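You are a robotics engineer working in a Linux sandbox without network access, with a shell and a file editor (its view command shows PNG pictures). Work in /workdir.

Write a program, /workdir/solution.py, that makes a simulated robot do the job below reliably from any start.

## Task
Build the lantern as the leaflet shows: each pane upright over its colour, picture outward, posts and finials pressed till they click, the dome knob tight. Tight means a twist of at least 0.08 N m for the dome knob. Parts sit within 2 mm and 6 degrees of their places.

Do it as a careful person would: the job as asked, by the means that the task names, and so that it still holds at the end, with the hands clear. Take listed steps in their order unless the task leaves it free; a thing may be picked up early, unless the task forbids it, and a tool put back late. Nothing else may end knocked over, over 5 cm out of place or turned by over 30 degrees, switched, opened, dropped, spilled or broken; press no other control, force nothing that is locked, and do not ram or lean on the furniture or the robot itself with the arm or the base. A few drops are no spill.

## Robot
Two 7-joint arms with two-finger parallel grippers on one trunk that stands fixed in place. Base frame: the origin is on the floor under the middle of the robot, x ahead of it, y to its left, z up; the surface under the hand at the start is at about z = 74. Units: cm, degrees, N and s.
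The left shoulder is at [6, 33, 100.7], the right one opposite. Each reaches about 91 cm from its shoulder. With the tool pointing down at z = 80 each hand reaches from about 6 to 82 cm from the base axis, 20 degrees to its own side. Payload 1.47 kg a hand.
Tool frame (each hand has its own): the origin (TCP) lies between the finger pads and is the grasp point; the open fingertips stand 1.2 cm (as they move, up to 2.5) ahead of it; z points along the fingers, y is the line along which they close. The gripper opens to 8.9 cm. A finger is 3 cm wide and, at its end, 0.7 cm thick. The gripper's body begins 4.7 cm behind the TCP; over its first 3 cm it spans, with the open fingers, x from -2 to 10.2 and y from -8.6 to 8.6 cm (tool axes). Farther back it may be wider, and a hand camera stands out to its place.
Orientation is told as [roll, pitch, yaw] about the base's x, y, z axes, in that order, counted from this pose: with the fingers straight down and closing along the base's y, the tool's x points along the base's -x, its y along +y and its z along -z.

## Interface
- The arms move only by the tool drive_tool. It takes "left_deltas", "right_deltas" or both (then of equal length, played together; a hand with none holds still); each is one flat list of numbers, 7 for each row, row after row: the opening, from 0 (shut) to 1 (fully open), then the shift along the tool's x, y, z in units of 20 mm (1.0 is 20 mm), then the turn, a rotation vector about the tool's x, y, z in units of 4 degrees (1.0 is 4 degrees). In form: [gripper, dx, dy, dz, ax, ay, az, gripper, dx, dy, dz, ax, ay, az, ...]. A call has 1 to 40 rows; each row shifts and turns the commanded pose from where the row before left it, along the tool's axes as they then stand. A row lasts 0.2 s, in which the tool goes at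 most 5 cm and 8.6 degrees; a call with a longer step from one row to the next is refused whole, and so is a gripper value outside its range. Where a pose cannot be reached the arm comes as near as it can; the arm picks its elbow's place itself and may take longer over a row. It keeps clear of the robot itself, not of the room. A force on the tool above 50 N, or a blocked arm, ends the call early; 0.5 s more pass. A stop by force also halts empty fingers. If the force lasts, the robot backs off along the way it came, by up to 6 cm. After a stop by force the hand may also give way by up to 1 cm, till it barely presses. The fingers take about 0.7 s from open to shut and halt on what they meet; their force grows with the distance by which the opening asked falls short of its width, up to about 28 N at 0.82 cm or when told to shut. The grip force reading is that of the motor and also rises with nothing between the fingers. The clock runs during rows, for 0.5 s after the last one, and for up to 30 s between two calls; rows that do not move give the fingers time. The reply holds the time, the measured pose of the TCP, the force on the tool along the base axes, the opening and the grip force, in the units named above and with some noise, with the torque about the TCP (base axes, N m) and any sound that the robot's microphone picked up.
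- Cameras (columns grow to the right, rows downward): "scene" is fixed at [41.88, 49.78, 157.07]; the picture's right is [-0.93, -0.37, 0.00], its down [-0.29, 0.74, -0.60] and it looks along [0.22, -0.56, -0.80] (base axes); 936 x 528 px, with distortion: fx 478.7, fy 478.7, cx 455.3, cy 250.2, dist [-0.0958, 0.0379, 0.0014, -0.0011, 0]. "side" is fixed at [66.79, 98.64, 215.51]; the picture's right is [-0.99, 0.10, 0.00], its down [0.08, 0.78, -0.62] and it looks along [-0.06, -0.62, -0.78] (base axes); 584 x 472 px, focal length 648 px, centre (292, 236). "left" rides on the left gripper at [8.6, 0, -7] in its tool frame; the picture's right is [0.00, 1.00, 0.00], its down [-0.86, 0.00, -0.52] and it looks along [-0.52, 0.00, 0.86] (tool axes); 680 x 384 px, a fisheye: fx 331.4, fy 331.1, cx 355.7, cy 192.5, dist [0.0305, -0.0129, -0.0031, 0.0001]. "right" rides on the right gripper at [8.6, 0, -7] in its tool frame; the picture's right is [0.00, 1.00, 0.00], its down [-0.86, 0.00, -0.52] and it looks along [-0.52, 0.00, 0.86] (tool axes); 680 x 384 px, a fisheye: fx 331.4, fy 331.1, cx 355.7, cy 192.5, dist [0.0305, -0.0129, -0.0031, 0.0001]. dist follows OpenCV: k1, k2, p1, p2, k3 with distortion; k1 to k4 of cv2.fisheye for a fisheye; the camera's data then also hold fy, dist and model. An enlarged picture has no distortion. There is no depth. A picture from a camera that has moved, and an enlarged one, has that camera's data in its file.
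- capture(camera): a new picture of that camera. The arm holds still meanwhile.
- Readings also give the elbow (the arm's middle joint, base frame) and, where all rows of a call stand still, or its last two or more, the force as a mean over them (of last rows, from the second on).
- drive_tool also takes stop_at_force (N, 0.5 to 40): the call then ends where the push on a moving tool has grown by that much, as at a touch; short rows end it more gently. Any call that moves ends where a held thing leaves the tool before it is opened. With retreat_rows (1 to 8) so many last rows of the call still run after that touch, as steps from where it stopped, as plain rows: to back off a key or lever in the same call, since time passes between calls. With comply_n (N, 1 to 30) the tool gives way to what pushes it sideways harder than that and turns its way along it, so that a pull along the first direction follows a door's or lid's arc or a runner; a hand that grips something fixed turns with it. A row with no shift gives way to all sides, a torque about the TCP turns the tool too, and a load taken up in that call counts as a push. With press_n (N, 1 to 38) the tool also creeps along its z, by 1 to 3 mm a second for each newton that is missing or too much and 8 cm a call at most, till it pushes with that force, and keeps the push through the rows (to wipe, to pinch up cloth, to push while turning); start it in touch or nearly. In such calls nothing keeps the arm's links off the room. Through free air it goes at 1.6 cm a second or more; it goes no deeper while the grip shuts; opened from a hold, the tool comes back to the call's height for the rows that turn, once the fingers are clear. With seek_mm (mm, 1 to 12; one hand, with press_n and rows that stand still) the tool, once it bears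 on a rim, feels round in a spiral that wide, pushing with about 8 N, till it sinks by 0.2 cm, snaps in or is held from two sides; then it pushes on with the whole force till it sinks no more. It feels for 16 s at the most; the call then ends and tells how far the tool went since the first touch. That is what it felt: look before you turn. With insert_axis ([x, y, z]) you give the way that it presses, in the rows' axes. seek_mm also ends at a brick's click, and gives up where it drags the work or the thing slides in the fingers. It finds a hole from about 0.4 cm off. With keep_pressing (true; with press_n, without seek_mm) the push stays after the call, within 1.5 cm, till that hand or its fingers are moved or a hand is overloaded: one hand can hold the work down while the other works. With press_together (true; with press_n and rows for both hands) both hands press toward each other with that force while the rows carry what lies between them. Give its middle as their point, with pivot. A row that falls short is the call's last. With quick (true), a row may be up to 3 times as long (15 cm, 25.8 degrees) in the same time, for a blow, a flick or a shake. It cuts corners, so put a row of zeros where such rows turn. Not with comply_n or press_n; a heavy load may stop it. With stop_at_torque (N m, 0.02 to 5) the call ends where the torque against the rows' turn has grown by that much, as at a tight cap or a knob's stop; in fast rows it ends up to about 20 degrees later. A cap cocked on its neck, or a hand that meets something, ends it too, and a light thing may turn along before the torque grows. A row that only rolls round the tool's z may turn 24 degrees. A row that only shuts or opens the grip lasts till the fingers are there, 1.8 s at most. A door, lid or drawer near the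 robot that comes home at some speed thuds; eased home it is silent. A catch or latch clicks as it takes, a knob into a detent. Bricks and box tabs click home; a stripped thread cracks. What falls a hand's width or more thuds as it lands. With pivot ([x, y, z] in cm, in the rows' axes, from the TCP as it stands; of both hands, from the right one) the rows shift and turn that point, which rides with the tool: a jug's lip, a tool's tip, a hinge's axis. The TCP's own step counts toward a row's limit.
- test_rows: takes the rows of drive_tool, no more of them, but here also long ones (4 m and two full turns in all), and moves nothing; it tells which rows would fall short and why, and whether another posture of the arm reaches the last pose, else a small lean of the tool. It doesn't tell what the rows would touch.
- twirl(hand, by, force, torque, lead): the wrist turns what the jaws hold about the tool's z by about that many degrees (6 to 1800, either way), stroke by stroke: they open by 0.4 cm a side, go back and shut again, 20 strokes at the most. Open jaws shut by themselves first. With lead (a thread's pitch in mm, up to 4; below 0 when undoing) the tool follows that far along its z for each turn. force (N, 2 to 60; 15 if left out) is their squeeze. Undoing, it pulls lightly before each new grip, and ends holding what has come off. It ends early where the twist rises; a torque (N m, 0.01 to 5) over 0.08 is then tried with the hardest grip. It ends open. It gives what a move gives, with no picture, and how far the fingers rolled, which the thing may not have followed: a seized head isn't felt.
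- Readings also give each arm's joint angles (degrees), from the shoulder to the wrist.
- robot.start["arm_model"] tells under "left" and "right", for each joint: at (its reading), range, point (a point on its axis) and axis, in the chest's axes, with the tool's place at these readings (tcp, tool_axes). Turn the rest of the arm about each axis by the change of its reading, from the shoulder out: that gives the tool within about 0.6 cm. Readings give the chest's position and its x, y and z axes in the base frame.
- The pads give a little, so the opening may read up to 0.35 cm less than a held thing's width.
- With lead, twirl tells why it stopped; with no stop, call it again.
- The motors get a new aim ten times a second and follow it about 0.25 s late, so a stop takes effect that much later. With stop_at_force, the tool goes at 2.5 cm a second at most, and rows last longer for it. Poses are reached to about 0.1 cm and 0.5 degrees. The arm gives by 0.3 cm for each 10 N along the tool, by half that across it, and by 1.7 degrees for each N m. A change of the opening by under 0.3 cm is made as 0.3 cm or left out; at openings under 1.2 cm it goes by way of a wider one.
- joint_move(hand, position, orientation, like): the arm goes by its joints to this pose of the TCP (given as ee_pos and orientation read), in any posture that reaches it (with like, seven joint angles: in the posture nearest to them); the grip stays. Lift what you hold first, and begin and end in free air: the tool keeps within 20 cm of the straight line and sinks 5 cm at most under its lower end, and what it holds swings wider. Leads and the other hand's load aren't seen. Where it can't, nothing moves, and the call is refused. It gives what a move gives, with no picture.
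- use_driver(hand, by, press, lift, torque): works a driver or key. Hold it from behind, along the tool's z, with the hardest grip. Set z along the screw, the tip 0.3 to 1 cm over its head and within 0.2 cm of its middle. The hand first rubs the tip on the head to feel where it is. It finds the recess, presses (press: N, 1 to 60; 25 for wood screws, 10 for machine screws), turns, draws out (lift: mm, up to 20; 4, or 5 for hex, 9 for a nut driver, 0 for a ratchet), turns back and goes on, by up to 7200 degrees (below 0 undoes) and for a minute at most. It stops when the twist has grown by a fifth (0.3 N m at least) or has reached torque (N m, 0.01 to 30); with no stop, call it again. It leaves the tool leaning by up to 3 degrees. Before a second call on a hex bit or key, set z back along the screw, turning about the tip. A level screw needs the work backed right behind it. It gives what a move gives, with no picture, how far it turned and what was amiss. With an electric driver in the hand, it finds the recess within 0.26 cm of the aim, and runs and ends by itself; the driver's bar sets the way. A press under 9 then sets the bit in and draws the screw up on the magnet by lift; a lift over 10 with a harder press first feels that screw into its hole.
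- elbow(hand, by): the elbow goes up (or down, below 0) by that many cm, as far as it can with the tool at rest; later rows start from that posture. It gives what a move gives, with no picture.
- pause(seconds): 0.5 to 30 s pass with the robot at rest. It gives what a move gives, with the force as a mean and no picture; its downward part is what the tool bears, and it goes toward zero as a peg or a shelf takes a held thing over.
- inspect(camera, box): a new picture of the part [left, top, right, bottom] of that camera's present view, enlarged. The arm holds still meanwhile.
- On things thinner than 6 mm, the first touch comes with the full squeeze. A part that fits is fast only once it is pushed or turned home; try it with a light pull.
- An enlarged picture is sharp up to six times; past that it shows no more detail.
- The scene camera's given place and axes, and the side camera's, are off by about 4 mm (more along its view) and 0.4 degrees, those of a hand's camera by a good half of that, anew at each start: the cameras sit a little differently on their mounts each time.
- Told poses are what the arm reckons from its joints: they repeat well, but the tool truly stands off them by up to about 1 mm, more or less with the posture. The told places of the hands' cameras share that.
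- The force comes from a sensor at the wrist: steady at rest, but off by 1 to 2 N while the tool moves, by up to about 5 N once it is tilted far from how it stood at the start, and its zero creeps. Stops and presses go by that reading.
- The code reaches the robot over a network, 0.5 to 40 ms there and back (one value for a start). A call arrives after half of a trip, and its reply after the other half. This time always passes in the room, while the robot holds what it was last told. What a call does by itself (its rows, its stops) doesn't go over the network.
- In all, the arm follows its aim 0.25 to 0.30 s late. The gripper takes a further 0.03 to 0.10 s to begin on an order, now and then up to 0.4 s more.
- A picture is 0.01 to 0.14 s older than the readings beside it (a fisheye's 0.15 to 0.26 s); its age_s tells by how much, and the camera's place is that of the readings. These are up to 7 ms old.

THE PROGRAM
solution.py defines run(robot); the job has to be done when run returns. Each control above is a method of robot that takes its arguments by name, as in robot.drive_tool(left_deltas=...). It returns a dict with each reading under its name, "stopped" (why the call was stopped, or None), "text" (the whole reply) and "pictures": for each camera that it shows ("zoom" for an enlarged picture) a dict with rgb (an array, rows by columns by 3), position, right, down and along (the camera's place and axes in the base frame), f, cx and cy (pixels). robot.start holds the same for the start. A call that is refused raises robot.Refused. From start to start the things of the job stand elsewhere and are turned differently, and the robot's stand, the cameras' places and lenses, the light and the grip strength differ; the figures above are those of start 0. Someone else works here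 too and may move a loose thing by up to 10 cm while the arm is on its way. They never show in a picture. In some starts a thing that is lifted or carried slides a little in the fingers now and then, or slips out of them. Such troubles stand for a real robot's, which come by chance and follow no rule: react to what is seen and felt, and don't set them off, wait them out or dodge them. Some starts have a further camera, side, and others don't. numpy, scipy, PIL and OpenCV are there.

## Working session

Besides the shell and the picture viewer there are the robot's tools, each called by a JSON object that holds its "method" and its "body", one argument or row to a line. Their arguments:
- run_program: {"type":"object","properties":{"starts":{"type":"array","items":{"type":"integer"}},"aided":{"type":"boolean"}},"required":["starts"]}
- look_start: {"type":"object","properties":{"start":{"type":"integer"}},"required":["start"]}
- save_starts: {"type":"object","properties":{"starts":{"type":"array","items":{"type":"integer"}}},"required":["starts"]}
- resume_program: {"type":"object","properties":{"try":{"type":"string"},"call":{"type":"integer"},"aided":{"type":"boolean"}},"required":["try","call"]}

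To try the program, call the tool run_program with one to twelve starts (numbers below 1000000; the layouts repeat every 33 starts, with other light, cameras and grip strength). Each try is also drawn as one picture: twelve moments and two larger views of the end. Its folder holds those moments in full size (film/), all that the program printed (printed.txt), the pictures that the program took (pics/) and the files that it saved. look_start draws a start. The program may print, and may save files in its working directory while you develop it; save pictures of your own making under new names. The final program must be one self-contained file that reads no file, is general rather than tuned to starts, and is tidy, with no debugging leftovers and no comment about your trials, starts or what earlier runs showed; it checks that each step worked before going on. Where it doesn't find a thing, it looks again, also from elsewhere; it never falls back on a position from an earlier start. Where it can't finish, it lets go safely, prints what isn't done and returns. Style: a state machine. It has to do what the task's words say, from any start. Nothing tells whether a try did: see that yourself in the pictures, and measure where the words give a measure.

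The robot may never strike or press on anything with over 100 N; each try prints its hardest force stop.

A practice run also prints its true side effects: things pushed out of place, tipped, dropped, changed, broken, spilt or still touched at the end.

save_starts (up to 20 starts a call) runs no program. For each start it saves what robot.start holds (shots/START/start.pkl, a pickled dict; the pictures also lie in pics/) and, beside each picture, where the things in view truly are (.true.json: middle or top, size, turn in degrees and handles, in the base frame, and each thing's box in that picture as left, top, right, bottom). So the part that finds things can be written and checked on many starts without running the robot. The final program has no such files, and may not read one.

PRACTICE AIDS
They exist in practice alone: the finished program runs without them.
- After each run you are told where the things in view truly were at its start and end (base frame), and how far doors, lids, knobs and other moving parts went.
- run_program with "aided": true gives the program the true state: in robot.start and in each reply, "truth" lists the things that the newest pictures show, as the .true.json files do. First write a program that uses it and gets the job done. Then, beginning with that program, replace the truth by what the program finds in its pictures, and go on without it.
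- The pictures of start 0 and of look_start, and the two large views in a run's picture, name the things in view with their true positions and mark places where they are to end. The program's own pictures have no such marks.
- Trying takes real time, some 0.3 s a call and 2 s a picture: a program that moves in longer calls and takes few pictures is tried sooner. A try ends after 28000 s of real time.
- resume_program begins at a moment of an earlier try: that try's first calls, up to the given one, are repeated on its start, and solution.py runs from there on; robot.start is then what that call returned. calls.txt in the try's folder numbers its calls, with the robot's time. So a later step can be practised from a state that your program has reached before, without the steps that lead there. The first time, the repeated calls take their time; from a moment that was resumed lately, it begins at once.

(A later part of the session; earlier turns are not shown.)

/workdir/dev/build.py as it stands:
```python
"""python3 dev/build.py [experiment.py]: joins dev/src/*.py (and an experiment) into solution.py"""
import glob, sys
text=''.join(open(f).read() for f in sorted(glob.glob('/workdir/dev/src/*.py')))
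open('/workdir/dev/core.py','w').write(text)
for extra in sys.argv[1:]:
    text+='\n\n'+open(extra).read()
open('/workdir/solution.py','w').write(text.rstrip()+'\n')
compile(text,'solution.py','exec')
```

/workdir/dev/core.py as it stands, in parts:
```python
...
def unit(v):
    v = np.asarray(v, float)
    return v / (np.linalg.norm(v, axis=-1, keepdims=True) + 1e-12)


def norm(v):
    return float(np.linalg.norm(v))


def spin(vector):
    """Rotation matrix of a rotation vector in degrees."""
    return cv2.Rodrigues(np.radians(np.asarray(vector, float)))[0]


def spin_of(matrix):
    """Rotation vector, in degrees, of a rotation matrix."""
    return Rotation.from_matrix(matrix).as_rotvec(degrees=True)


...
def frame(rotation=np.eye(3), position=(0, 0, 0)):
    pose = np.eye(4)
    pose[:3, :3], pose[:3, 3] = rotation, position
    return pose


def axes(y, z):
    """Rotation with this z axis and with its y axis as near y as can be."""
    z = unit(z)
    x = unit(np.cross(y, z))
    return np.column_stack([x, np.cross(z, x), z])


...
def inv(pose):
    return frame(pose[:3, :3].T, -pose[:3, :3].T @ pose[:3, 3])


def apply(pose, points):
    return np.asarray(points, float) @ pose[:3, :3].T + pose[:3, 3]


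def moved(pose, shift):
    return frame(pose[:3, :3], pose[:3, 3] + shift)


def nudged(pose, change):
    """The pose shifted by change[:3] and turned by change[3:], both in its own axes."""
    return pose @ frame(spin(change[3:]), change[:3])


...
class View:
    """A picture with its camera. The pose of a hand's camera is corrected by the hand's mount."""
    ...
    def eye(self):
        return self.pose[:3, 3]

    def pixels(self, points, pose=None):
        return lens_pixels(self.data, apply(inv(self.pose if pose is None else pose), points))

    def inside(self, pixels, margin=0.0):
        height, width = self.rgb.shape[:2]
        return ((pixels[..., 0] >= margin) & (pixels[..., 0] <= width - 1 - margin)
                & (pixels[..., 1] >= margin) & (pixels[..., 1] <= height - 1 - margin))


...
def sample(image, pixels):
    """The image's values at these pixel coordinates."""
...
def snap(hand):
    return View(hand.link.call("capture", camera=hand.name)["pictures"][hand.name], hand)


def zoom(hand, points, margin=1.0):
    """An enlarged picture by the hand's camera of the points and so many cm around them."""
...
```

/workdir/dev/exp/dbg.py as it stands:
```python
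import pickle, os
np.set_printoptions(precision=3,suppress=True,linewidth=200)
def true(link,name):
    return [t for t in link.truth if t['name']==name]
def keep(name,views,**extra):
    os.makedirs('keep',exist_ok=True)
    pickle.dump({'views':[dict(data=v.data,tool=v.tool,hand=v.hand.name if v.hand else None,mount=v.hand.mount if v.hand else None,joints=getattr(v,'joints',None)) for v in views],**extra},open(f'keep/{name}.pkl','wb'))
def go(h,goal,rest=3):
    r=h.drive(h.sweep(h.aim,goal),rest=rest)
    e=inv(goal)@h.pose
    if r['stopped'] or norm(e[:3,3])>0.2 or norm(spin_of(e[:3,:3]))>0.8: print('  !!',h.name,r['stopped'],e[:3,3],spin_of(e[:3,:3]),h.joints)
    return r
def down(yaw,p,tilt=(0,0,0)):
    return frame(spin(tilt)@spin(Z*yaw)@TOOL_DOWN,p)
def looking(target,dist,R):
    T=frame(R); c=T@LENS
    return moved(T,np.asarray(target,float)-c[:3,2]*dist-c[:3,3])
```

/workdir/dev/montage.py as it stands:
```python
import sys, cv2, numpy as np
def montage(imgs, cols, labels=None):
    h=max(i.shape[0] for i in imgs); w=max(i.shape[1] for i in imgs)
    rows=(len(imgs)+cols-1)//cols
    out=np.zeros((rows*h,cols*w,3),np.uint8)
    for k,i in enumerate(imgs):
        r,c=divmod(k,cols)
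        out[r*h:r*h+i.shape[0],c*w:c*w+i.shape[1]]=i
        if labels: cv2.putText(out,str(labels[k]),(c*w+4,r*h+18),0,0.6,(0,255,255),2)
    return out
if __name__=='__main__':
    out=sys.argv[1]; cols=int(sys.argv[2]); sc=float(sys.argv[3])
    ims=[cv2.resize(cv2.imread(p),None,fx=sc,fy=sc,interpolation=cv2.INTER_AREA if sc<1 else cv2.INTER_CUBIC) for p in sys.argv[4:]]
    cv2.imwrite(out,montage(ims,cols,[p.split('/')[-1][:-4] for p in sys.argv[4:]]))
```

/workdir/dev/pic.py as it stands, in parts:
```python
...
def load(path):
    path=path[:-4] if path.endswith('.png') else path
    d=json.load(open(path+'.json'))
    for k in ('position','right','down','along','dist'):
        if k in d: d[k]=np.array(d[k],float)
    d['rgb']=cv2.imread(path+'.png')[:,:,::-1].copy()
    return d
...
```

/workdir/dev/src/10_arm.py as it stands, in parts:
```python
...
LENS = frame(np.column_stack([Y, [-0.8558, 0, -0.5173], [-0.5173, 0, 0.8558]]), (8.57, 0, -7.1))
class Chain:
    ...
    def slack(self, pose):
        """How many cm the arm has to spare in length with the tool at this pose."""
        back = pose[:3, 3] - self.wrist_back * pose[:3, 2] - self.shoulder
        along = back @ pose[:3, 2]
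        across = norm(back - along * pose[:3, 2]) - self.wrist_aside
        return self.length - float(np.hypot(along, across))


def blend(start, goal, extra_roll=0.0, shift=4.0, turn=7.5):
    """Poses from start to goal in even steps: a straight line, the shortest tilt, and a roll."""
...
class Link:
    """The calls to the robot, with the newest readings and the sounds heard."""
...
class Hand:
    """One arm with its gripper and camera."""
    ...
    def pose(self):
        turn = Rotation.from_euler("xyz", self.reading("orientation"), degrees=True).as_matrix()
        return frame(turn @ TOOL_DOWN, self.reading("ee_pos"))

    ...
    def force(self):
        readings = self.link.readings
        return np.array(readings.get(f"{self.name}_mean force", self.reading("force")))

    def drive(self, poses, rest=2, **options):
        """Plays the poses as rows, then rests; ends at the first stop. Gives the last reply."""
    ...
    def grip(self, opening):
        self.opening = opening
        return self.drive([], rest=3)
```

View /workdir/view/a.png

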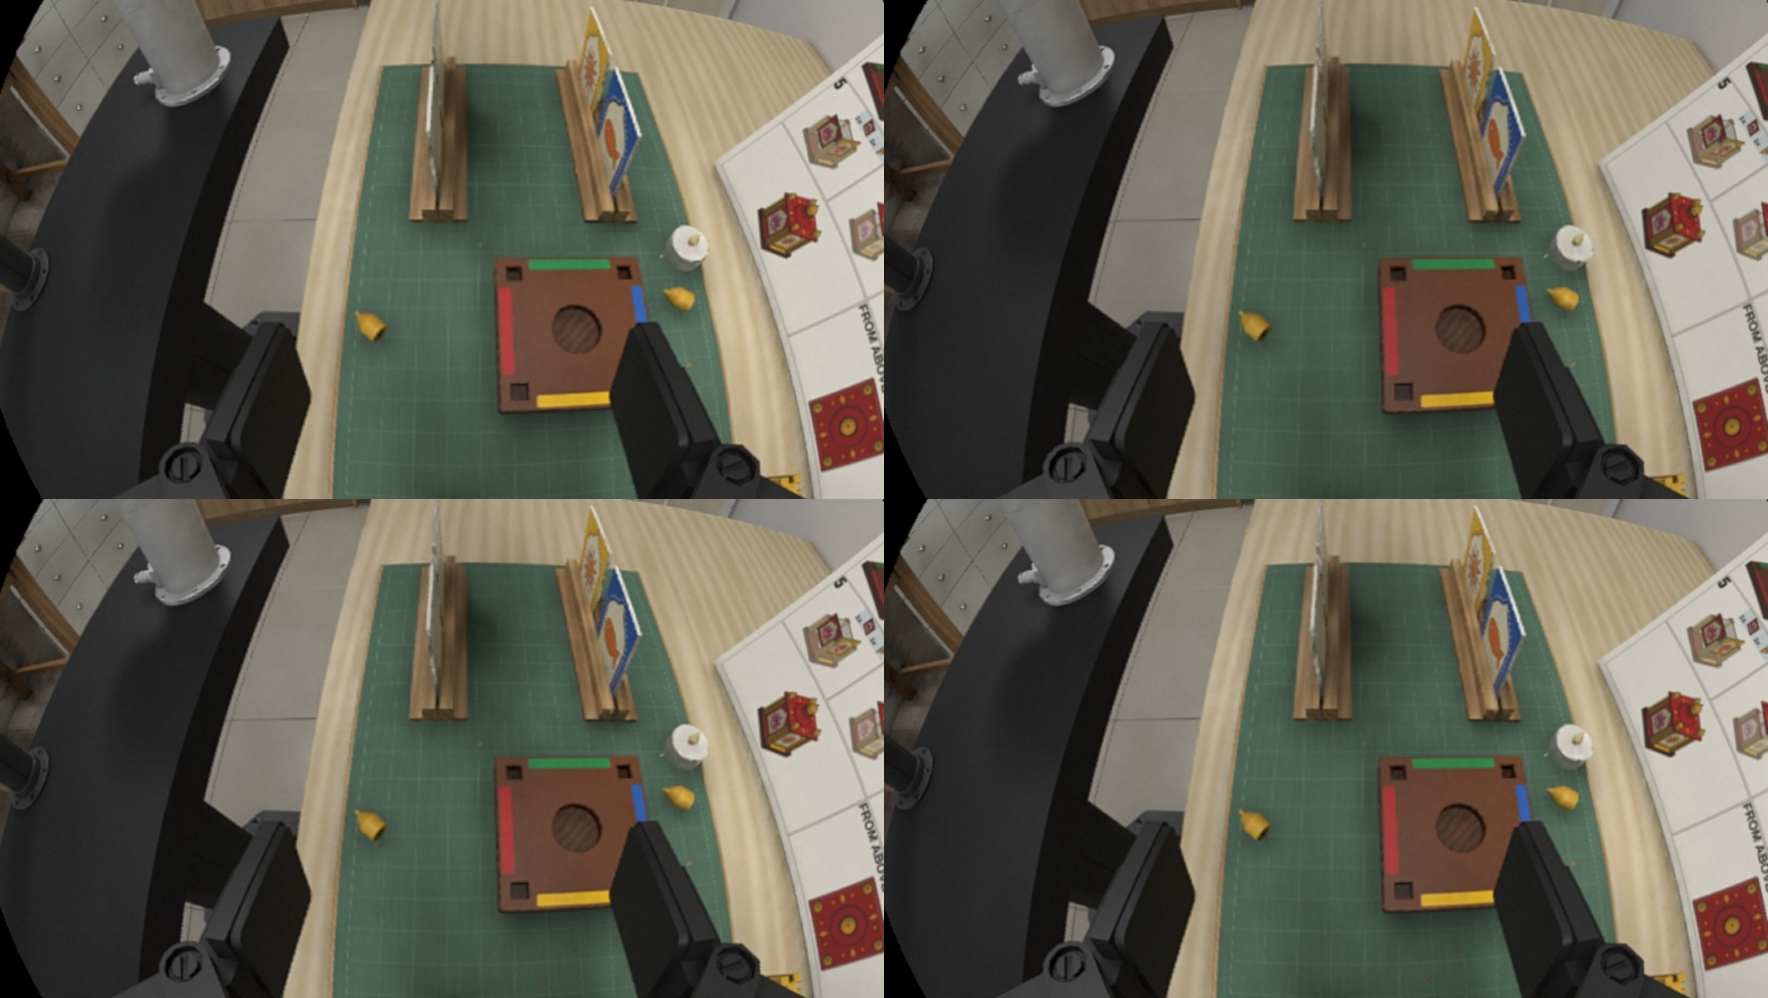

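```bash
cd /workdir; cat > dev/off.py <<'EOF'
"""offline helpers"""
import sys,pickle,json,glob,time; sys.path.insert(0,'/workdir/dev')
from core import *
from montage import montage
np.set_printoptions(precision=3,suppress=True,linewidth=200)
class FH:
    def __init__(s,name,pose,mount=None,opening=8.9): s.name=name; s.pose=pose; s.mount=np.eye(4) if mount is None else mount; s.opening=opening
    def reading(s,k): return s.opening
def loadkeep(path):
    d=pickle.load(open(path,'rb')); hands={}; out=[]
    for v in d['views']:
        if v['hand']:
            h=hands.setdefault(v['hand'],FH(v['hand'],v['tool'],v['mount'])); h.pose=v['tool']; h.opening=v.get('opening',8.9)
            w=View(v['data'],h)
        else: w=View(v['data'])
        w.joints=v.get('joints'); out.append(w)
    return out,d
def overlay(v,pts,col=(0,255,255),im=None,pose=None,r=1):
    im=v.rgb[:,:,::-1].copy() if im is None else im
    for u in v.pixels(pts,pose):
        if abs(u).max()<5000: cv2.circle(im,(int(round(u[0]*16)),int(round(u[1]*16))),int(16*r),col,-1,cv2.LINE_AA,4)
    return im
EOF
python3 - <<'EOF'
import sys; sys.path.insert(0,'dev')
from off import *
def strips(c,w,l):
    P=[];T=[]
    for k in range(4):
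        R=spin(Z*90*k)
        for s in np.linspace(-l+0.35,l-0.35,24):
            P+= [R@[c-w,s,0],R@[c+w,s,0]]; T+=[R@-X,R@X]
        for s in np.linspace(-w+0.25,w-0.25,5):
            P+= [R@[c+s,-l,0],R@[c+s,l,0]]; T+=[R@-Y,R@Y]
    return np.array(P),np.array(T)
def edges(v,pose,P,N,reach):
    a=v.pixels(P,pose); t=v.pixels(P+0.01*np.cross(N,Z),pose)-a; n=unit(t[:,::-1]*[1,-1]); n*=np.sign(((v.pixels(P+0.01*N,pose)-a)*n).sum(1))[:,None]
    k=np.arange(-reach,reach+0.1,0.5)
    img=cv2.GaussianBlur(v.rgb.astype(np.float32),(0,0),0.8)
    pr=sample(img,a[:,None]+k[None,:,None]*n[:,None])
    g=np.linalg.norm(pr[:,4:]-pr[:,:-4],axis=2); i=np.clip(g.argmax(1),1,g.shape[1]-2); r=np.arange(len(i))
    d=0.5*(g[r,i-1]-g[r,i+1])/(g[r,i-1]-2*g[r,i]+g[r,i+1]-1e-9)
    off=k[i+2]+0.5*np.clip(d,-1,1)
    return a+off[:,None]*n,n,(g[r,i]>15)&v.inside(a,5)
res={}
for h in ('left','right'):
    V,d=loadkeep(f'runs/007_start2/keep/calib_{h}.pkl'); b=d['base']; rows=[]
    for v in V:
        x=np.r_[np.zeros(6),0.45,3.53]
        for reach in (14,10,6,3,3):
            P,N=strips(5.55,x[6],x[7]); e,n,ok=edges(v,nudged(v.told,x[:6]),P+b,N,reach)
            def f(x):
                P,_=strips(5.55,x[6],x[7]); return np.r_[((v.pixels(P+b,nudged(v.told,x[:6]))-e)*n).sum(1)[ok],(x[6:]-[0.45,3.53])*(1000 if reach>5 else 1)]
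            r=least_squares(f,x,loss='cauchy',f_scale=reach/6); x=r.x
        true=nudged(v.told,x[:6]); rows.append((v.told,v.tool,true))
        print(h,x,ok.sum(),np.median(abs(r.fun)).round(2))
    res[h]=rows
pickle.dump(res,open('dev/calib2.pkl','wb'))
EOF
```

```text
left [-0.196 -0.072 -0.062 -0.096 -0.079 -0.039  0.46   3.537] 232 0.05
left [-0.277 -0.088 -0.073 -0.034 -0.022 -0.018  0.461  3.539] 232 0.04
left [-0.294 -0.155 -0.105  0.003  0.025  0.028  0.462  3.538] 225 0.08
left [-0.222 -0.189 -0.131 -0.05   0.063  0.035  0.462  3.539] 232 0.15
left [-0.196 -0.162 -0.097 -0.048  0.033  0.003  0.46   3.537] 232 0.05
left [-0.162 -0.191 -0.154 -0.046 -0.04  -0.017  0.46   3.538] 232 0.1
left [-0.133 -0.154 -0.121 -0.161  0.063  0.023  0.46   3.538] 232 0.04
left [-0.151 -0.133 -0.066 -0.213  0.008  0.005  0.463  3.54 ] 232 0.08
left [-0.218 -0.09  -0.048 -0.104 -0.042 -0.052  0.461  3.537] 232 0.06
left [-0.269 -0.14  -0.117 -0.035  0.063 -0.016  0.461  3.538] 232 0.06
left [-0.144 -0.173 -0.155 -0.192  0.074  0.007  0.462  3.538] 232 0.08
right [ 0.099 -0.148 -0.179 -0.021 -0.046 -0.135  0.46   3.537] 232 0.05
right [ 0.173 -0.108 -0.146  0.047 -0.011 -0.063  0.462  3.539] 232 0.04
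right [ 0.134 -0.008 -0.053  0.024  0.099 -0.002  0.462  3.539] 215 0.07
right [ 0.076  0.009 -0.059 -0.09   0.105 -0.009  0.459  3.537] 232 0.05
right [ 0.088  0.061 -0.104 -0.099  0.011 -0.089  0.46   3.537] 232 0.04
right [-0.033  0.058  0.267 -0.119  0.154 -0.094  0.532  3.488] 232 0.09
right [-0.04  -0.037 -0.098 -0.154  0.057 -0.05   0.461  3.538] 232 0.05
right [-0.011 -0.133 -0.168 -0.136 -0.027 -0.104  0.461  3.538] 232 0.05
right [ 0.076 -0.171 -0.256 -0.009 -0.006 -0.119  0.46   3.537] 232 0.04
right [ 0.176 -0.036 -0.199 -0.021  0.108 -0.01   0.461  3.538] 232 0.05
right [-0.041 -0.002 -0.267 -0.08   0.059 -0.035  0.461  3.538] 232 0.05
```

```bash
cd /workdir; python3 - <<'EOF'
import sys; sys.path.insert(0,'dev')
from off import *
res=pickle.load(open('dev/calib2.pkl','rb')); b=np.array([54,-4,76.8])
for h in res:
    rows=[r for i,r in enumerate(res[h]) if not (h=='right' and i==5)]
    for mode in ('cam','tcp','tcp_pos+cam_rot'):
        def told(r):
            if mode=='cam': return r[0]
            if mode=='tcp': return r[1]@LENS
            return frame(r[0][:3,:3]@LENS[:3,:3].T,r[1][:3,3])@LENS
        def f(x,full=False):
            out=[]
            for r in rows:
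                T=nudged(told(r),x[:6]); 
                # where the base is seen
                true=r[2].copy(); true[:3,3]=b+(true[:3,3]-b)*(1+x[12]/100)
                seen=T@inv(true)@frame(position=b)
                out.append(np.r_[seen[:3,3]-b-x[6:9],(spin_of(seen[:3,:3])-x[9:12])*0.3])
            return np.array(out) if full else np.r_[np.ravel(out),x*0.01]
        r=least_squares(f,np.zeros(13)); e=f(r.x,True)
        print(h,mode,'mount',r.x[:6],'base',r.x[6:12],'scale%',r.x[12].round(2),'rms',e.std(0)/[1,1,1,.3,.3,.3])
    print(np.array([ (r[0][:3,3]-(frame(r[0][:3,:3]@LENS[:3,:3].T,r[1][:3,3])@LENS)[:3,3]) for r in rows]))
EOF
```

```text
left cam mount [-0.174 -0.108  0.121 -0.089 -0.051  0.095] base [-0.085  0.02   0.039  0.087  0.025 -0.11 ] scale% -0.93 rms [0.015 0.015 0.024 0.033 0.018 0.01 ]
left tcp mount [-0.185 -0.126  0.216 -0.082 -0.05   0.126] base [-0.003  0.01  -0.04  -0.011  0.015 -0.082] scale% -1.07 rms [0.013 0.01  0.018 0.037 0.033 0.032]
left tcp_pos+cam_rot mount [-0.178 -0.129  0.215 -0.089 -0.06   0.106] base [-0.005  0.036 -0.043  0.09   0.025 -0.122] scale% -1.06 rms [0.015 0.01  0.021 0.032 0.019 0.01 ]
[[-0.033 -0.     0.027]
 [-0.08  -0.025  0.036]
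 [-0.09   0.005  0.017]
 [-0.075 -0.023  0.036]
 [-0.068 -0.001  0.022]
 [-0.06  -0.01   0.033]
 [-0.102  0.009 -0.019]
 [-0.07  -0.022  0.018]
 [-0.072 -0.029  0.027]
 [-0.044  0.009  0.056]
 [-0.09  -0.079  0.022]]
right cam mount [ 0.122 -0.045  0.365 -0.055 -0.068  0.098] base [ 0.121  0.012  0.041  0.099 -0.032 -0.184] scale% -1.91 rms [0.01  0.016 0.035 0.011 0.01  0.014]
right tcp mount [ 0.105 -0.089  0.513 -0.037 -0.07   0.101] base [ 0.044 -0.043 -0.033  0.019 -0.026 -0.149] scale% -2.15 rms [0.013 0.012 0.017 0.028 0.025 0.028]
right tcp_pos+cam_rot mount [ 0.106 -0.085  0.48  -0.055 -0.062  0.089] base [ 0.044 -0.022 -0.019  0.098 -0.032 -0.174] scale% -2.07 rms [0.014 0.011 0.023 0.013 0.01  0.014]
[[ 0.07   0.005 -0.02 ]
 [ 0.09   0.041 -0.015]
 [ 0.071  0.026  0.   ]
 [ 0.069  0.068 -0.009]
 [ 0.093  0.052 -0.023]
 [ 0.073  0.051 -0.046]
 [ 0.065  0.031 -0.055]
 [ 0.11   0.027  0.006]
 [ 0.116  0.044  0.002]
 [ 0.121 -0.01  -0.03 ]]
```

```bash
cd /workdir; cat >> dev/exp/dbg.py <<'EOF'
def tip(w): return -3.0+np.sqrt(5.5**2-(w/2-0.9)**2)
def say(tag,h,r):
    extra={k:v for k,v in r.items() if not k.startswith(('left_','right_','chest','left j','right j')) and k not in('text','pictures','t','stopped','truth')}
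    print(tag,'t',r['t'],'stop',r['stopped'],'p',h.pose[:3,3],'F',h.force,'T',h.reading('ft_torque'),'gap',h.reading('finger_gap'),h.reading('gripper_force'),extra)
def line(h,shift,step=1.0,**kw):
    return h.drive(blend(h.aim,moved(h.aim,shift),shift=step),**kw)
EOF
cat > dev/exp/geom.py <<'EOF'
def run(robot):
    link=Link(robot); L,R=Hand(link,'left'),Hand(link,'right')
    L.mount=nudged(np.eye(4),np.array([-0.18,-0.126,0.17,-0.082,-0.05,0.126])); R.mount=nudged(np.eye(4),np.array([0.105,-0.089,0.15,-0.037,-0.07,0.101]))
    V=[]
    S=np.array([45,-14,104.])
    go(L,down(0,(40,20,104)))
    go(L,frame(axes(-X*0+np.array([0,0,-1.]),spin(Z*31)@-Y),(45+8,8,104)))
    print(L.pose@LENS)
    def shot(size,c=None,n=1):
        c=R.pose[:3,3] if c is None else c
        v=zoom(L,c,size); v.joints=R.pose; V.append(v)
    go(R,down(0,S)); shot(16,S+[0,0,8]); R.grip(2.5)
    go(R,down(90,S)); shot(16,S+[0,0,8]); shot(6); R.grip(8.9); shot(16,S+[0,0,8])
    # post
    R.opening=3.2
    go(R,down(90,(64,-17.7,95))); go(R,down(90,(64,-17.7,86.3-2.5+2.5))); say('grip',R,R.grip(0)); say('lift',R,line(R,Z*8))
    go(R,down(90,S+[0,0,5])); shot(6.5,S+[0,0,-0.5]); shot(1.8,S+[0,0,-5]); V.append(snap(R))
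    go(R,down(90,(64,-17.7,94.3))); say('back',R,line(R,-Z*7.9)); R.grip(3.2); line(R,Z*8)
    # roof
    R.opening=6
    go(R,down(90,(52,-30.2,92))); V.append(zoom(R,(52,-30.2,77),8)); go(R,down(90,(52,-30.2,78.3+2.4))); say('grip',R,R.grip(0)); say('lift',R,line(R,Z*15))
    go(R,down(90,S+[0,0,3])); shot(8,S); V.append(snap(R))
    go(R,down(90,S+[0,0,3],(50,0,0))); shot(8,apply(R.pose,(0,0,4)))
    go(R,down(90,(52,-30.2,95.7))); say('back',R,line(R,-Z*14.95)); R.grip(6); line(R,Z*15)
    # tea light
    go(R,down(-90,(65.9,3.5,92))) if R.chain.slack(down(-90,(65.9,3.5,92)))>1.5 else print('far',R.chain.slack(down(-90,(65.9,3.5,92))))
    keep('geom',V)
EOF
python3 dev/build.py dev/exp/dbg.py dev/exp/geom.py
```

```text
(no output)
```

{"method": "run_program", "body": {
  "starts": [2],
  "aided": true
}}

```text
start 2: the program ran to its end; ended at 70 s after 37 calls; force stops 0; side effects: none; picture: runs/008_start2/film.png
truly, at the start (base frame, cm): battery tea light middle [65.9, 3.5, 76.6], turned -121.0 degrees; blue pane middle [58.8, 12.3, 80.3], turned -90.0 degrees; green pane middle [42.8, 12.3, 80.3], turned -90.0 degrees; yellow pane middle [58.8, 22.7, 80.3], turned -90.0 degrees; red pane middle [42.8, 22.7, 80.3], turned -90.0 degrees; lantern roof middle [52.0, -30.2, 77.6], turned -90.0 degrees; grooved post middle [64.0, -17.7, 80.8], turned -90.0 degrees; grooved post middle [64.0, -22.9, 80.8], turned -90.0 degrees; grooved post middle [64.0, -28.1, 80.8], turned -90.0 degrees; grooved post middle [64.0, -33.3, 80.8], turned -90.0 degrees; corner finial middle [63.7, -1.2, 75.7], turned 61.0 degrees; corner finial middle [37.6, -3.1, 75.7], turned 49.0 degrees; corner finial middle [37.0, -37.0, 75.7], turned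 -28.0 degrees; corner finial middle [39.2, -19.2, 75.7], turned 85.0 degrees; dome knob middle [43.4, -18.4, 76.2], turned -74.0 degrees; front pane rack middle [43.0, 17.5, 75.9], turned -90.0 degrees
truly, at the end (base frame, cm): battery tea light middle [65.9, 3.5, 76.6], turned -121.0 degrees; blue pane middle [58.8, 12.3, 80.3], turned -90.0 degrees; green pane middle [42.8, 12.3, 80.3], turned -90.0 degrees; yellow pane middle [58.8, 22.7, 80.3], turned -90.0 degrees; red pane middle [42.8, 22.7, 80.3], turned -90.0 degrees; lantern roof middle [52.0, -30.2, 77.6], turned -90.0 degrees; grooved post middle [64.0, -17.7, 80.8], turned -90.0 degrees; grooved post middle [64.0, -22.9, 80.8], turned -90.0 degrees; grooved post middle [64.0, -28.1, 80.8], turned -90.0 degrees; grooved post middle [64.0, -33.3, 80.8], turned -90.0 degrees; corner finial middle [63.7, -1.2, 75.7], turned 61.0 degrees; corner finial middle [37.6, -3.1, 75.7], turned 49.0 degrees; corner finial middle [37.0, -37.0, 75.7], turned -28.0 degrees; corner finial middle [39.2, -19.2, 75.7], turned 85.0 degrees; dome knob middle [43.4, -18.4, 76.2], turned -74.0 degrees; post rack middle [64.0, -25.5, 75.5], turned -90.0 degrees
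[[ -0.002   0.467   0.884  41.977]
 [  0.001   0.884  -0.467   9.672]
 [ -1.     -0.001  -0.002 103.967]
 [  0.      0.      0.      1.   ]]
grip t 29.0 stop None p [ 64.04 -17.76  86.24] F [-0.24 -0.17 -0.03] T [0.03, -0.04, 0.0] gap 1.61 28.2 {}
lift t 31.6 stop None p [ 64.05 -17.75  94.29] F [-0.07 -0.25 -0.08] T [0.03, -0.02, 0.0] gap 1.61 28.2 {}
back t 39.3 stop None p [ 64.02 -17.75  86.32] F [-0.19 -0.43 -0.47] T [0.02, -0.03, 0.0] gap 1.61 27.6 {}
grip t 48.7 stop None p [ 52.05 -30.23  80.61] F [-0.28 -0.04 -0.09] T [-0.05, -0.08, 0.0] gap 3.39 28.4 {}
lift t 52.6 stop None p [ 52.05 -30.2   95.67] F [-0.44 -0.07 -1.8 ] T [0.01, -0.03, 0.0] gap 3.39 28.2 {}
back t 64.1 stop None p [ 52.01 -30.25  80.64] F [-0.28 -0.15 -1.66] T [0.0, -0.03, 0.0] gap 3.39 27.7 {}
far 0.3187938679152751
```

```bash
cd /workdir; python3 - <<'EOF'
import sys; sys.path.insert(0,'dev')
from off import *
V,d=loadkeep(sorted(glob.glob('runs/*/keep/geom.pkl'))[-1])
cv2.imwrite('view/a.png',montage([cv2.resize(v.rgb[:,:,::-1],None,fx=0.7,fy=0.7,interpolation=cv2.INTER_AREA) for v in V],4,list(range(len(V)))))
EOF
```

```text
(no output)
```

View /workdir/view/a.png

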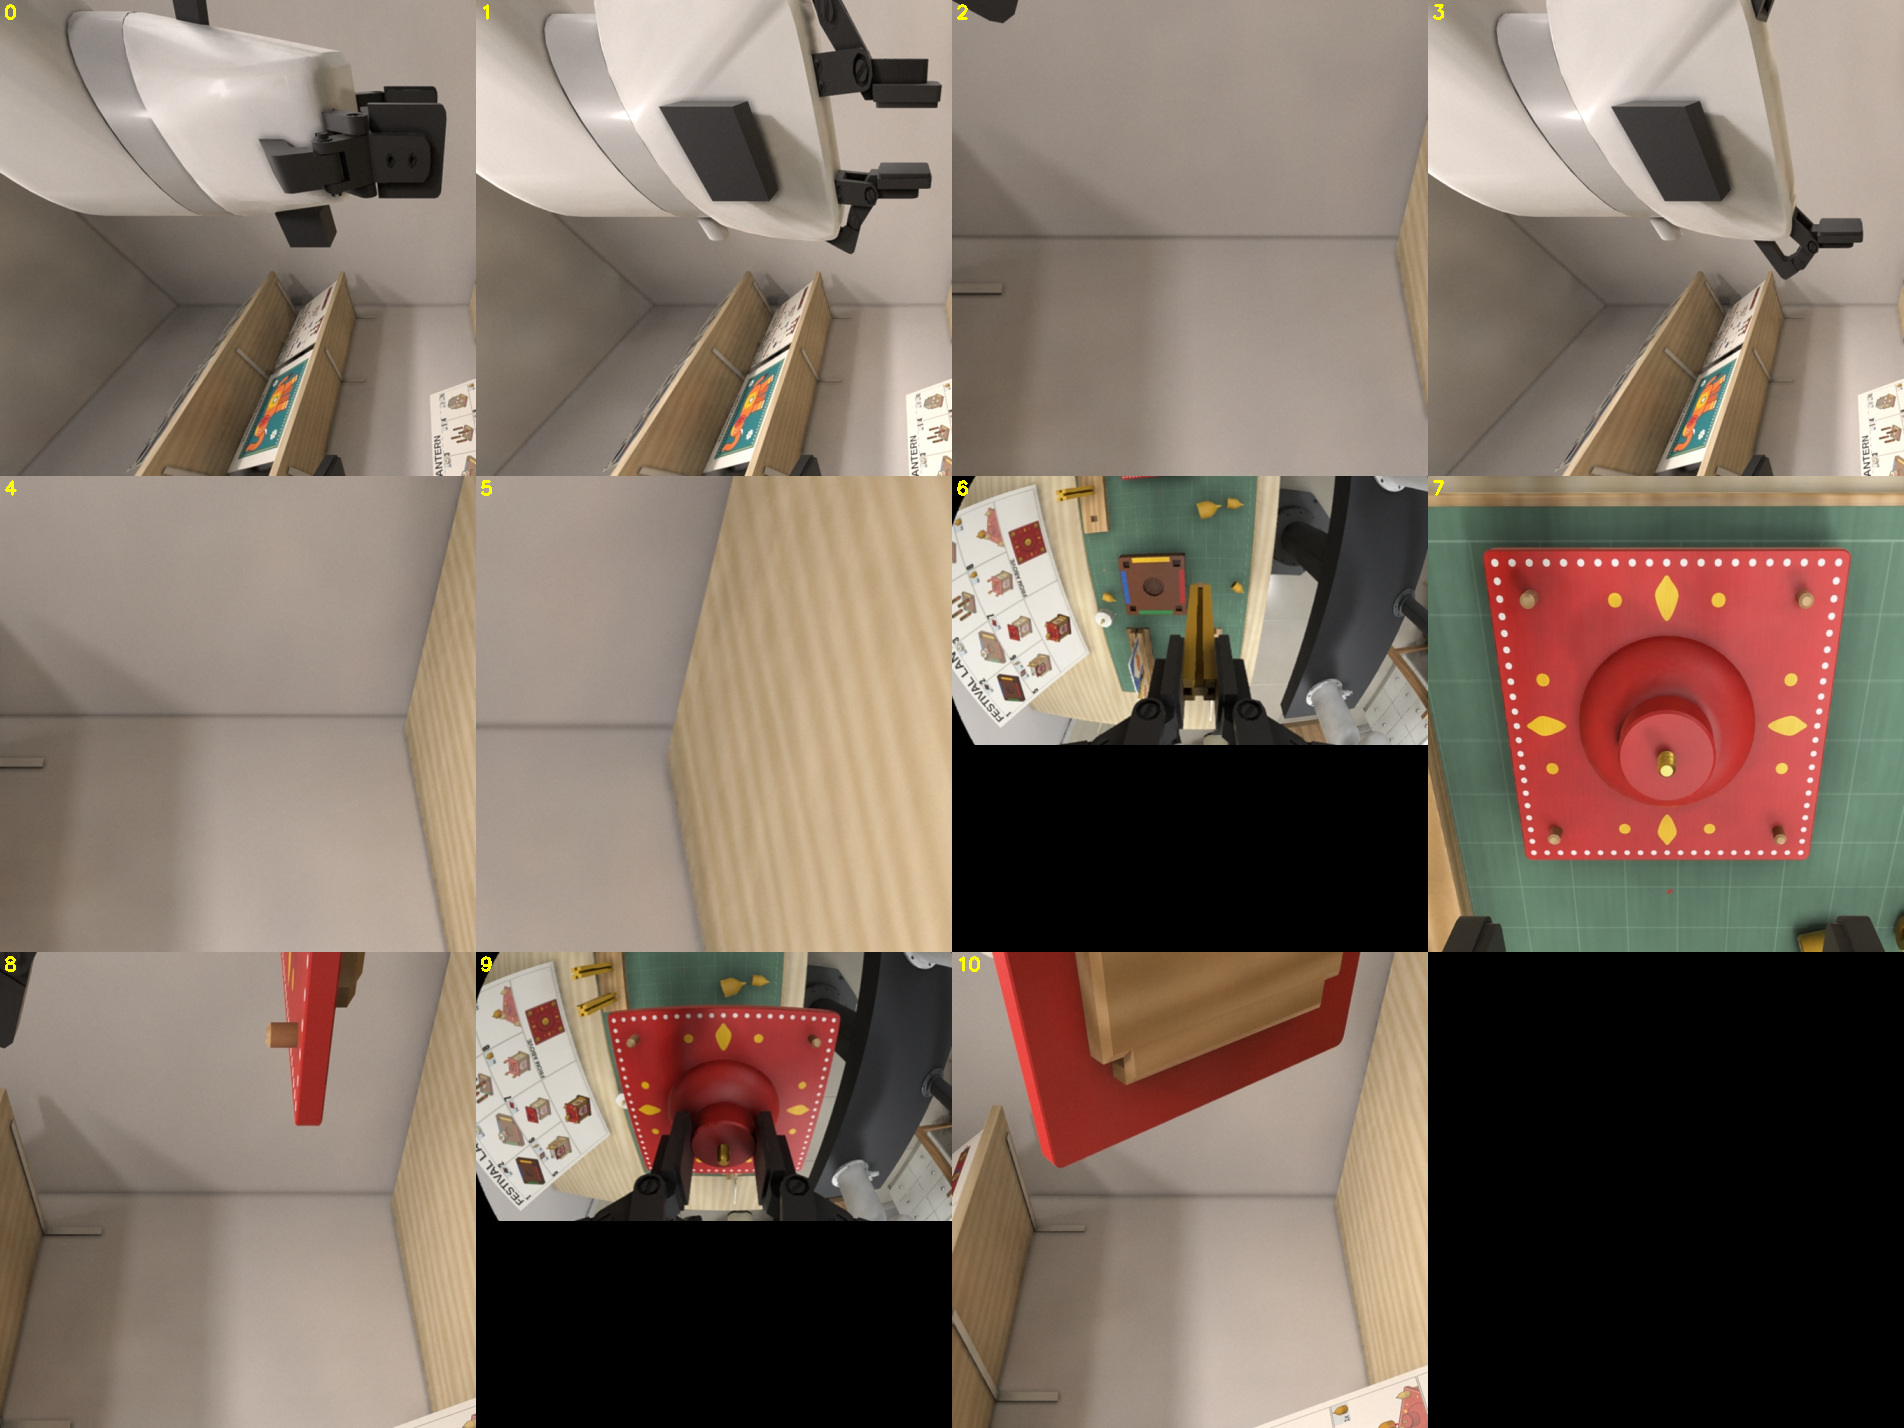

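```bash
cd /workdir; python3 - <<'EOF'
p='dev/exp/geom.py'; s=open(p).read()
s=s.replace("go(L,frame(axes(-X*0+np.array([0,0,-1.]),spin(Z*31)@-Y),(45+8,8,104)))","go(L,looking(S,32,axes(X,-Y)@LENS[:3,:3].T))")
s=s.replace("""    # tea light
""","""    for c,sz in (((65.9,3.5,76.6),3),((63.7,-1.2,75.7),2)):
        for yaw in (170,):
            go(R,looking(c,24,down(yaw,(0,0,0),(0,-25,0))[:3,:3])); V.append(zoom(R,c,sz))
""")
s=s.replace("    go(R,down(-90,(65.9,3.5,92))) if R.chain.slack(down(-90,(65.9,3.5,92)))>1.5 else print('far',R.chain.slack(down(-90,(65.9,3.5,92))))\n","")
s=s.replace("(50,0,0)","(60,0,0)")
open(p,'w').write(s)
EOF
python3 dev/build.py dev/exp/dbg.py dev/exp/geom.py
```

```text
(no output)
```

{"method": "run_program", "body": {
  "starts": [2]
}}

```text
start 2: the program ran to its end; ended at 73 s after 41 calls; force stops 0; side effects: none; picture: runs/009_start2/film.png
truly, at the start (base frame, cm): battery tea light middle [65.9, 3.5, 76.6], turned -121.0 degrees; blue pane middle [58.8, 12.3, 80.3], turned -90.0 degrees; green pane middle [42.8, 12.3, 80.3], turned -90.0 degrees; yellow pane middle [58.8, 22.7, 80.3], turned -90.0 degrees; red pane middle [42.8, 22.7, 80.3], turned -90.0 degrees; lantern roof middle [52.0, -30.2, 77.6], turned -90.0 degrees; grooved post middle [64.0, -17.7, 80.8], turned -90.0 degrees; grooved post middle [64.0, -22.9, 80.8], turned -90.0 degrees; grooved post middle [64.0, -28.1, 80.8], turned -90.0 degrees; grooved post middle [64.0, -33.3, 80.8], turned -90.0 degrees; corner finial middle [63.7, -1.2, 75.7], turned 61.0 degrees; corner finial middle [37.6, -3.1, 75.7], turned 49.0 degrees; corner finial middle [37.0, -37.0, 75.7], turned -28.0 degrees; corner finial middle [39.2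, -19.2, 75.7], turned 85.0 degrees; dome knob middle [43.4, -18.4, 76.2], turned -74.0 degrees; front pane rack middle [43.0, 17.5, 75.9], turned -90.0 degrees
truly, at the end (base frame, cm): battery tea light middle [65.9, 3.5, 76.6], turned -121.0 degrees; blue pane middle [58.8, 12.3, 80.3], turned -90.0 degrees; green pane middle [42.8, 12.3, 80.3], turned -90.0 degrees; yellow pane middle [58.8, 22.7, 80.3], turned -90.0 degrees; red pane middle [42.8, 22.7, 80.3], turned -90.0 degrees; lantern roof middle [52.0, -30.1, 77.6], turned -90.0 degrees; grooved post middle [64.0, -17.7, 80.8], turned -90.0 degrees; grooved post middle [64.0, -22.9, 80.8], turned -90.0 degrees; grooved post middle [64.0, -28.1, 80.8], turned -90.0 degrees; grooved post middle [64.0, -33.3, 80.8], turned -90.0 degrees; corner finial middle [63.7, -1.2, 75.7], turned 61.0 degrees; corner finial middle [37.6, -3.1, 75.7], turned 49.0 degrees; corner finial middle [37.0, -37.0, 75.7], turned -28.0 degrees; corner finial middle [39.2, -19.2, 75.7], turned 85.0 degrees; dome knob middle [43.4, -18.4, 76.2], turned -74.0 degrees; lantern base middle [54.0, -4.0, 75.8], turned -90.0 degrees
[[ -0.001   1.     -0.001  45.008]
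 [  0.001  -0.001  -1.     17.973]
 [ -1.     -0.001  -0.001 104.035]
 [  0.      0.      0.      1.   ]]
grip t 27.4 stop None p [ 64.   -17.76  86.3 ] F [-0.29 -0.08 -0.24] T [0.02, -0.02, 0.0] gap 1.61 27.9 {}
lift t 30.0 stop None p [ 64.05 -17.76  94.32] F [-0.15  0.19 -0.15] T [-0.02, -0.02, 0.0] gap 1.61 27.9 {}
back t 37.7 stop None p [ 64.02 -17.79  86.36] F [ 0.08 -0.1  -0.54] T [0.03, 0.0, 0.0] gap 1.61 28.1 {}
grip t 47.0 stop None p [ 52.06 -30.29  80.62] F [-0.32  0.11  0.03] T [-0.07, -0.08, 0.0] gap 3.39 28.0 {}
lift t 51.0 stop None p [ 52.06 -30.22  95.69] F [-0.4  -0.1  -1.76] T [0.0, -0.05, 0.0] gap 3.39 28.1 {}
back t 62.9 stop None p [ 52.04 -30.22  80.63] F [-0.17 -0.22 -0.55] T [0.02, 0.06, 0.04] gap 3.39 28.5 {}
```

```bash
cd /workdir; python3 - <<'EOF'
import sys; sys.path.insert(0,'dev')
from off import *
V,d=loadkeep(sorted(glob.glob('runs/*/keep/geom.pkl'))[-1])
def plane(v,c,half,ppc,step):
    a=(np.arange(int(2*half*ppc))+.5)/ppc-half
    A,B=np.meshgrid(a,a); P=np.stack([c[0]+A,c[1]+0*A,c[2]-B],-1)
    im=sample(v.rgb,v.pixels(P))[:,:,::-1].copy()
    for g in np.arange(-int(half/step),int(half/step)+1)*step:
        k=int((g+half)*ppc)
        if 0<=k<len(a): im[k,::(2 if g==0 else 6)]=(255,255,0); im[::(2 if g==0 else 6),k]=(255,255,0)
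    return im
S=np.array([45,-14,104.])
ims=[plane(V[0],S+[0,0,8],15,20,2),plane(V[1],S+[0,0,8],15,20,2),plane(V[2],S,6,50,1),plane(V[3],S+[0,0,8],15,20,2),plane(V[5],S+[0,0,-5],2,150,0.5),plane(V[8],S+[0,0,0],7.5,40,1)]
cv2.imwrite('view/a.png',montage(ims,3))
cv2.imwrite('view/b.png',montage([cv2.resize(v.rgb[:,:,::-1],None,fx=0.7,fy=0.7,interpolation=cv2.INTER_AREA) for v in V[10:]],3))
EOF
```

```text
(no output)
```

View /workdir/view/a.png

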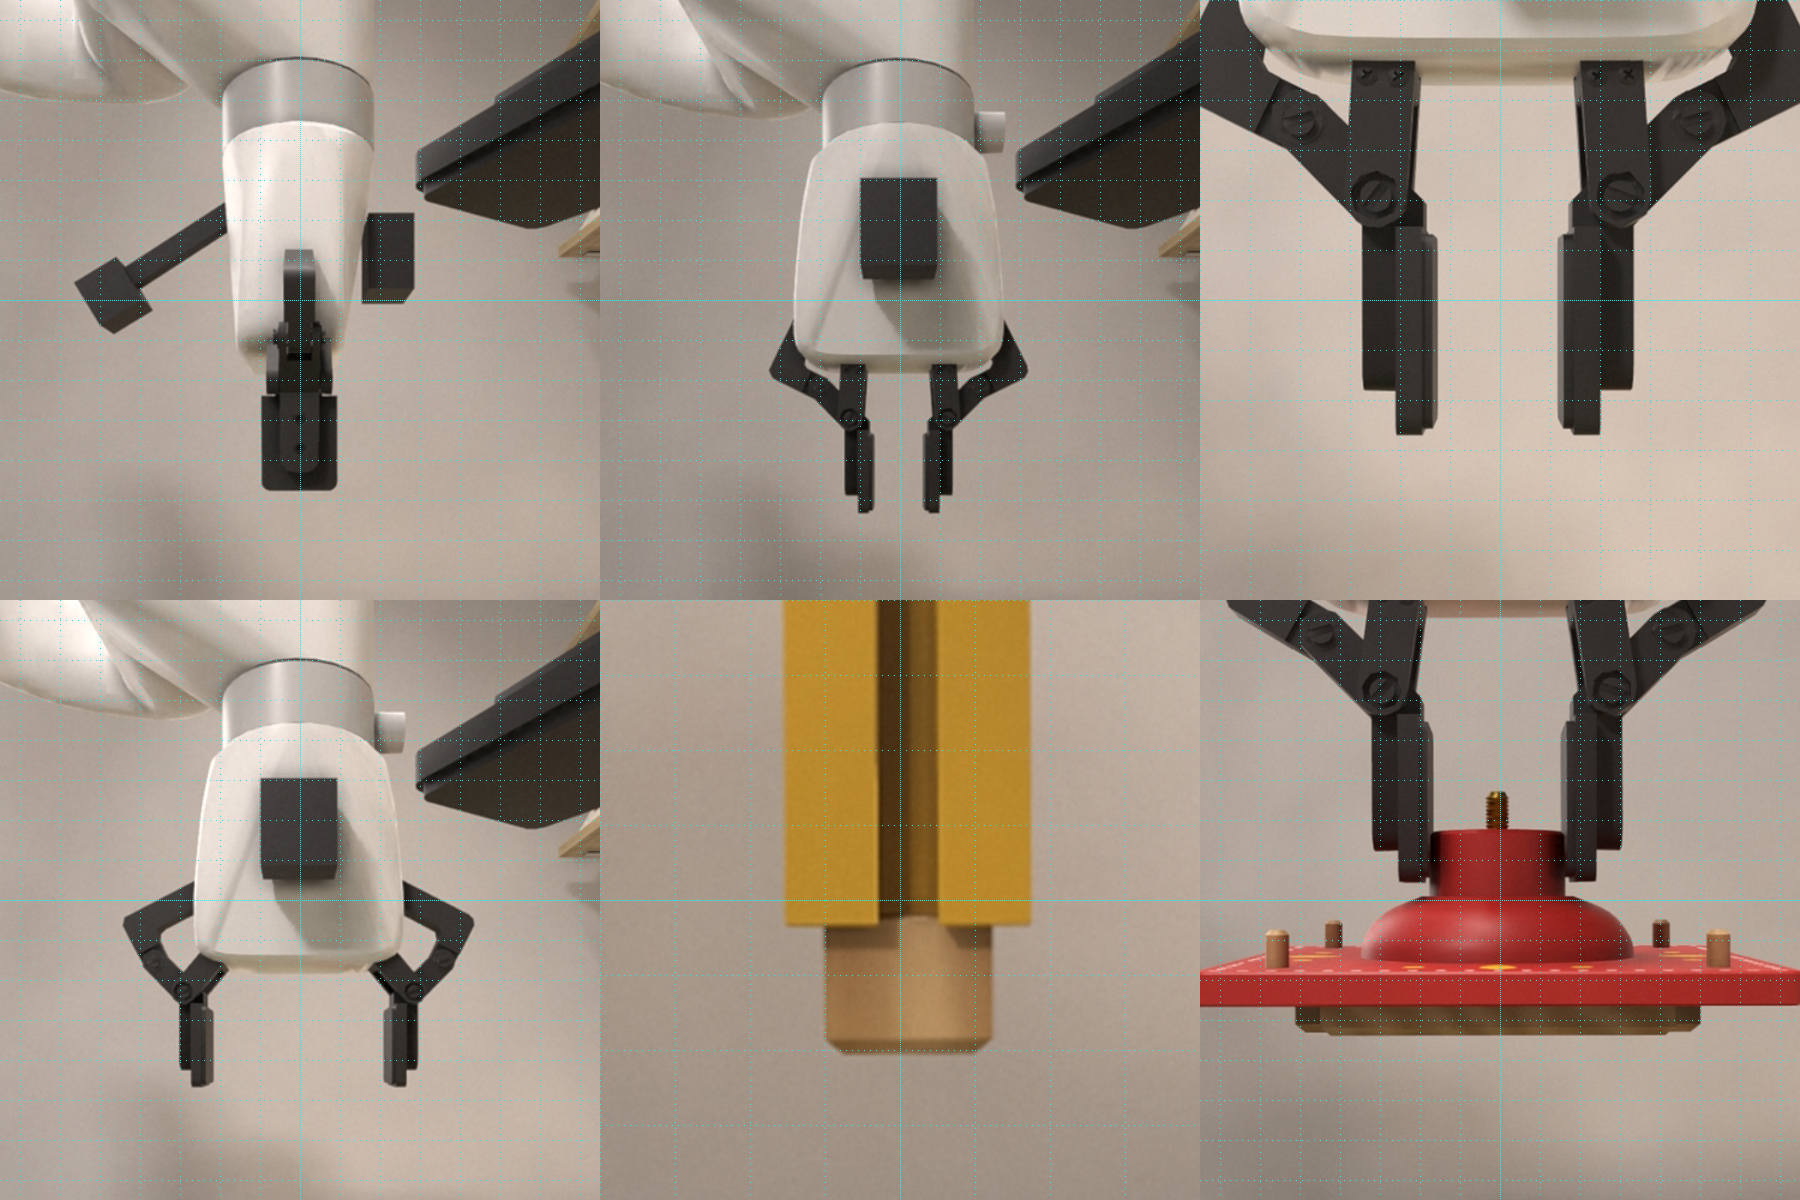

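View /workdir/view/b.png

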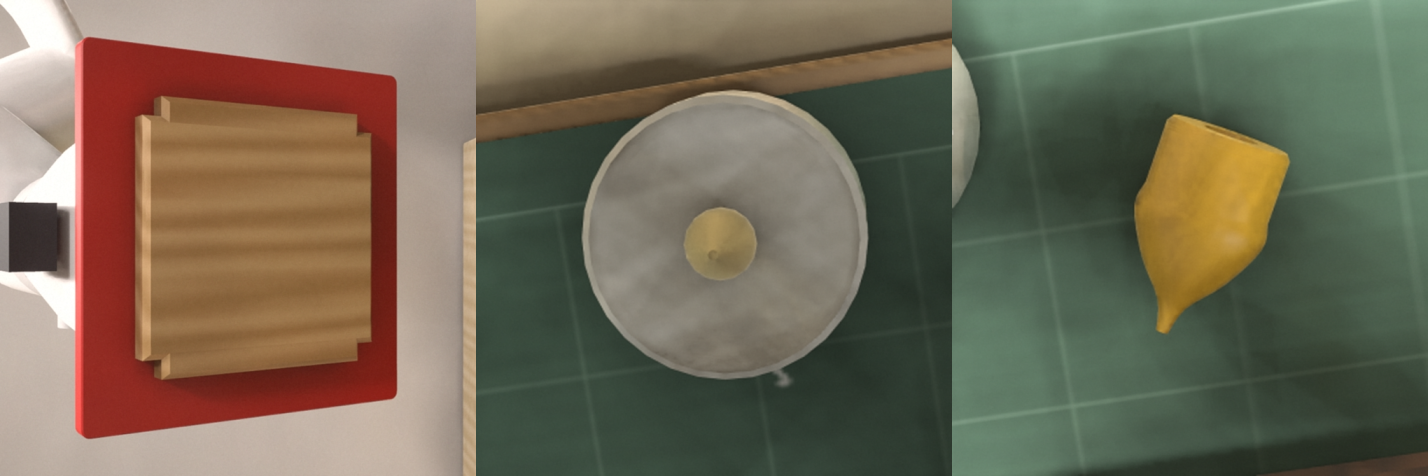

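```bash
cd /workdir; cat > dev/exp/phys1.py <<'EOF'
def run(robot):
    link=Link(robot); L,R=Hand(link,'left'),Hand(link,'right')
    b=np.array([54,-4,76.8])
    go(R,down(90,(45,-35,100)))
    L.opening=5.4
    go(L,down(90,(65.9,3.5,95))); go(L,down(90,(65.9,3.5,76.05+2.4))); say('tea grip',L,L.grip(0)); line(L,Z*6,2)
    go(L,down(90,b+[0,0,5])); say('tea down',L,line(L,-Z*3,0.3,stop_at_force=3)); say('rel',L,L.grip(4.8)); line(L,Z*12,3)
    go(L,down(90,(45,35,100)))
    spots=[(4.7,4.7),(4.7,-4.7),(-4.7,4.7),(-4.7,-4.7)]
    for k,y in enumerate((-17.7,-22.9,-28.1,-33.3)):
        R.opening=3.2
        tilt=(0,-25,0) if k in(0,1) else (0,0,0)
        g=down(180,(64,y,85.8),tilt)
        go(R,moved(g,Z*10)); go(R,g); say('grip',R,R.grip(0)); line(R,Z*13,2)
        s=b+[*spots[k],0]+([0,0,0],[0.1,0,0],[0,0.15,0],[-0.2,0,0])[k]
        go(R,down(180,s+[0,0,10.4+13],tilt) if False else down(180,[s[0],s[1],98.8],tilt)); go(R,down(180,s+[0,0,10.4+0.5],tilt))
        for j in range(10):
            r=line(R,-Z*0.2,0.1); say('  d',R,r)
            if R.force[2]>35 or 'click' in r['text']: break
        print(r['text'].split('\n')[-4:])
        R.grip(3.2); line(R,Z*8,2)
    go(R,down(90,(45,-35,100)))
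EOF
python3 dev/build.py dev/exp/dbg.py dev/exp/phys1.py
```

```text
(no output)
```

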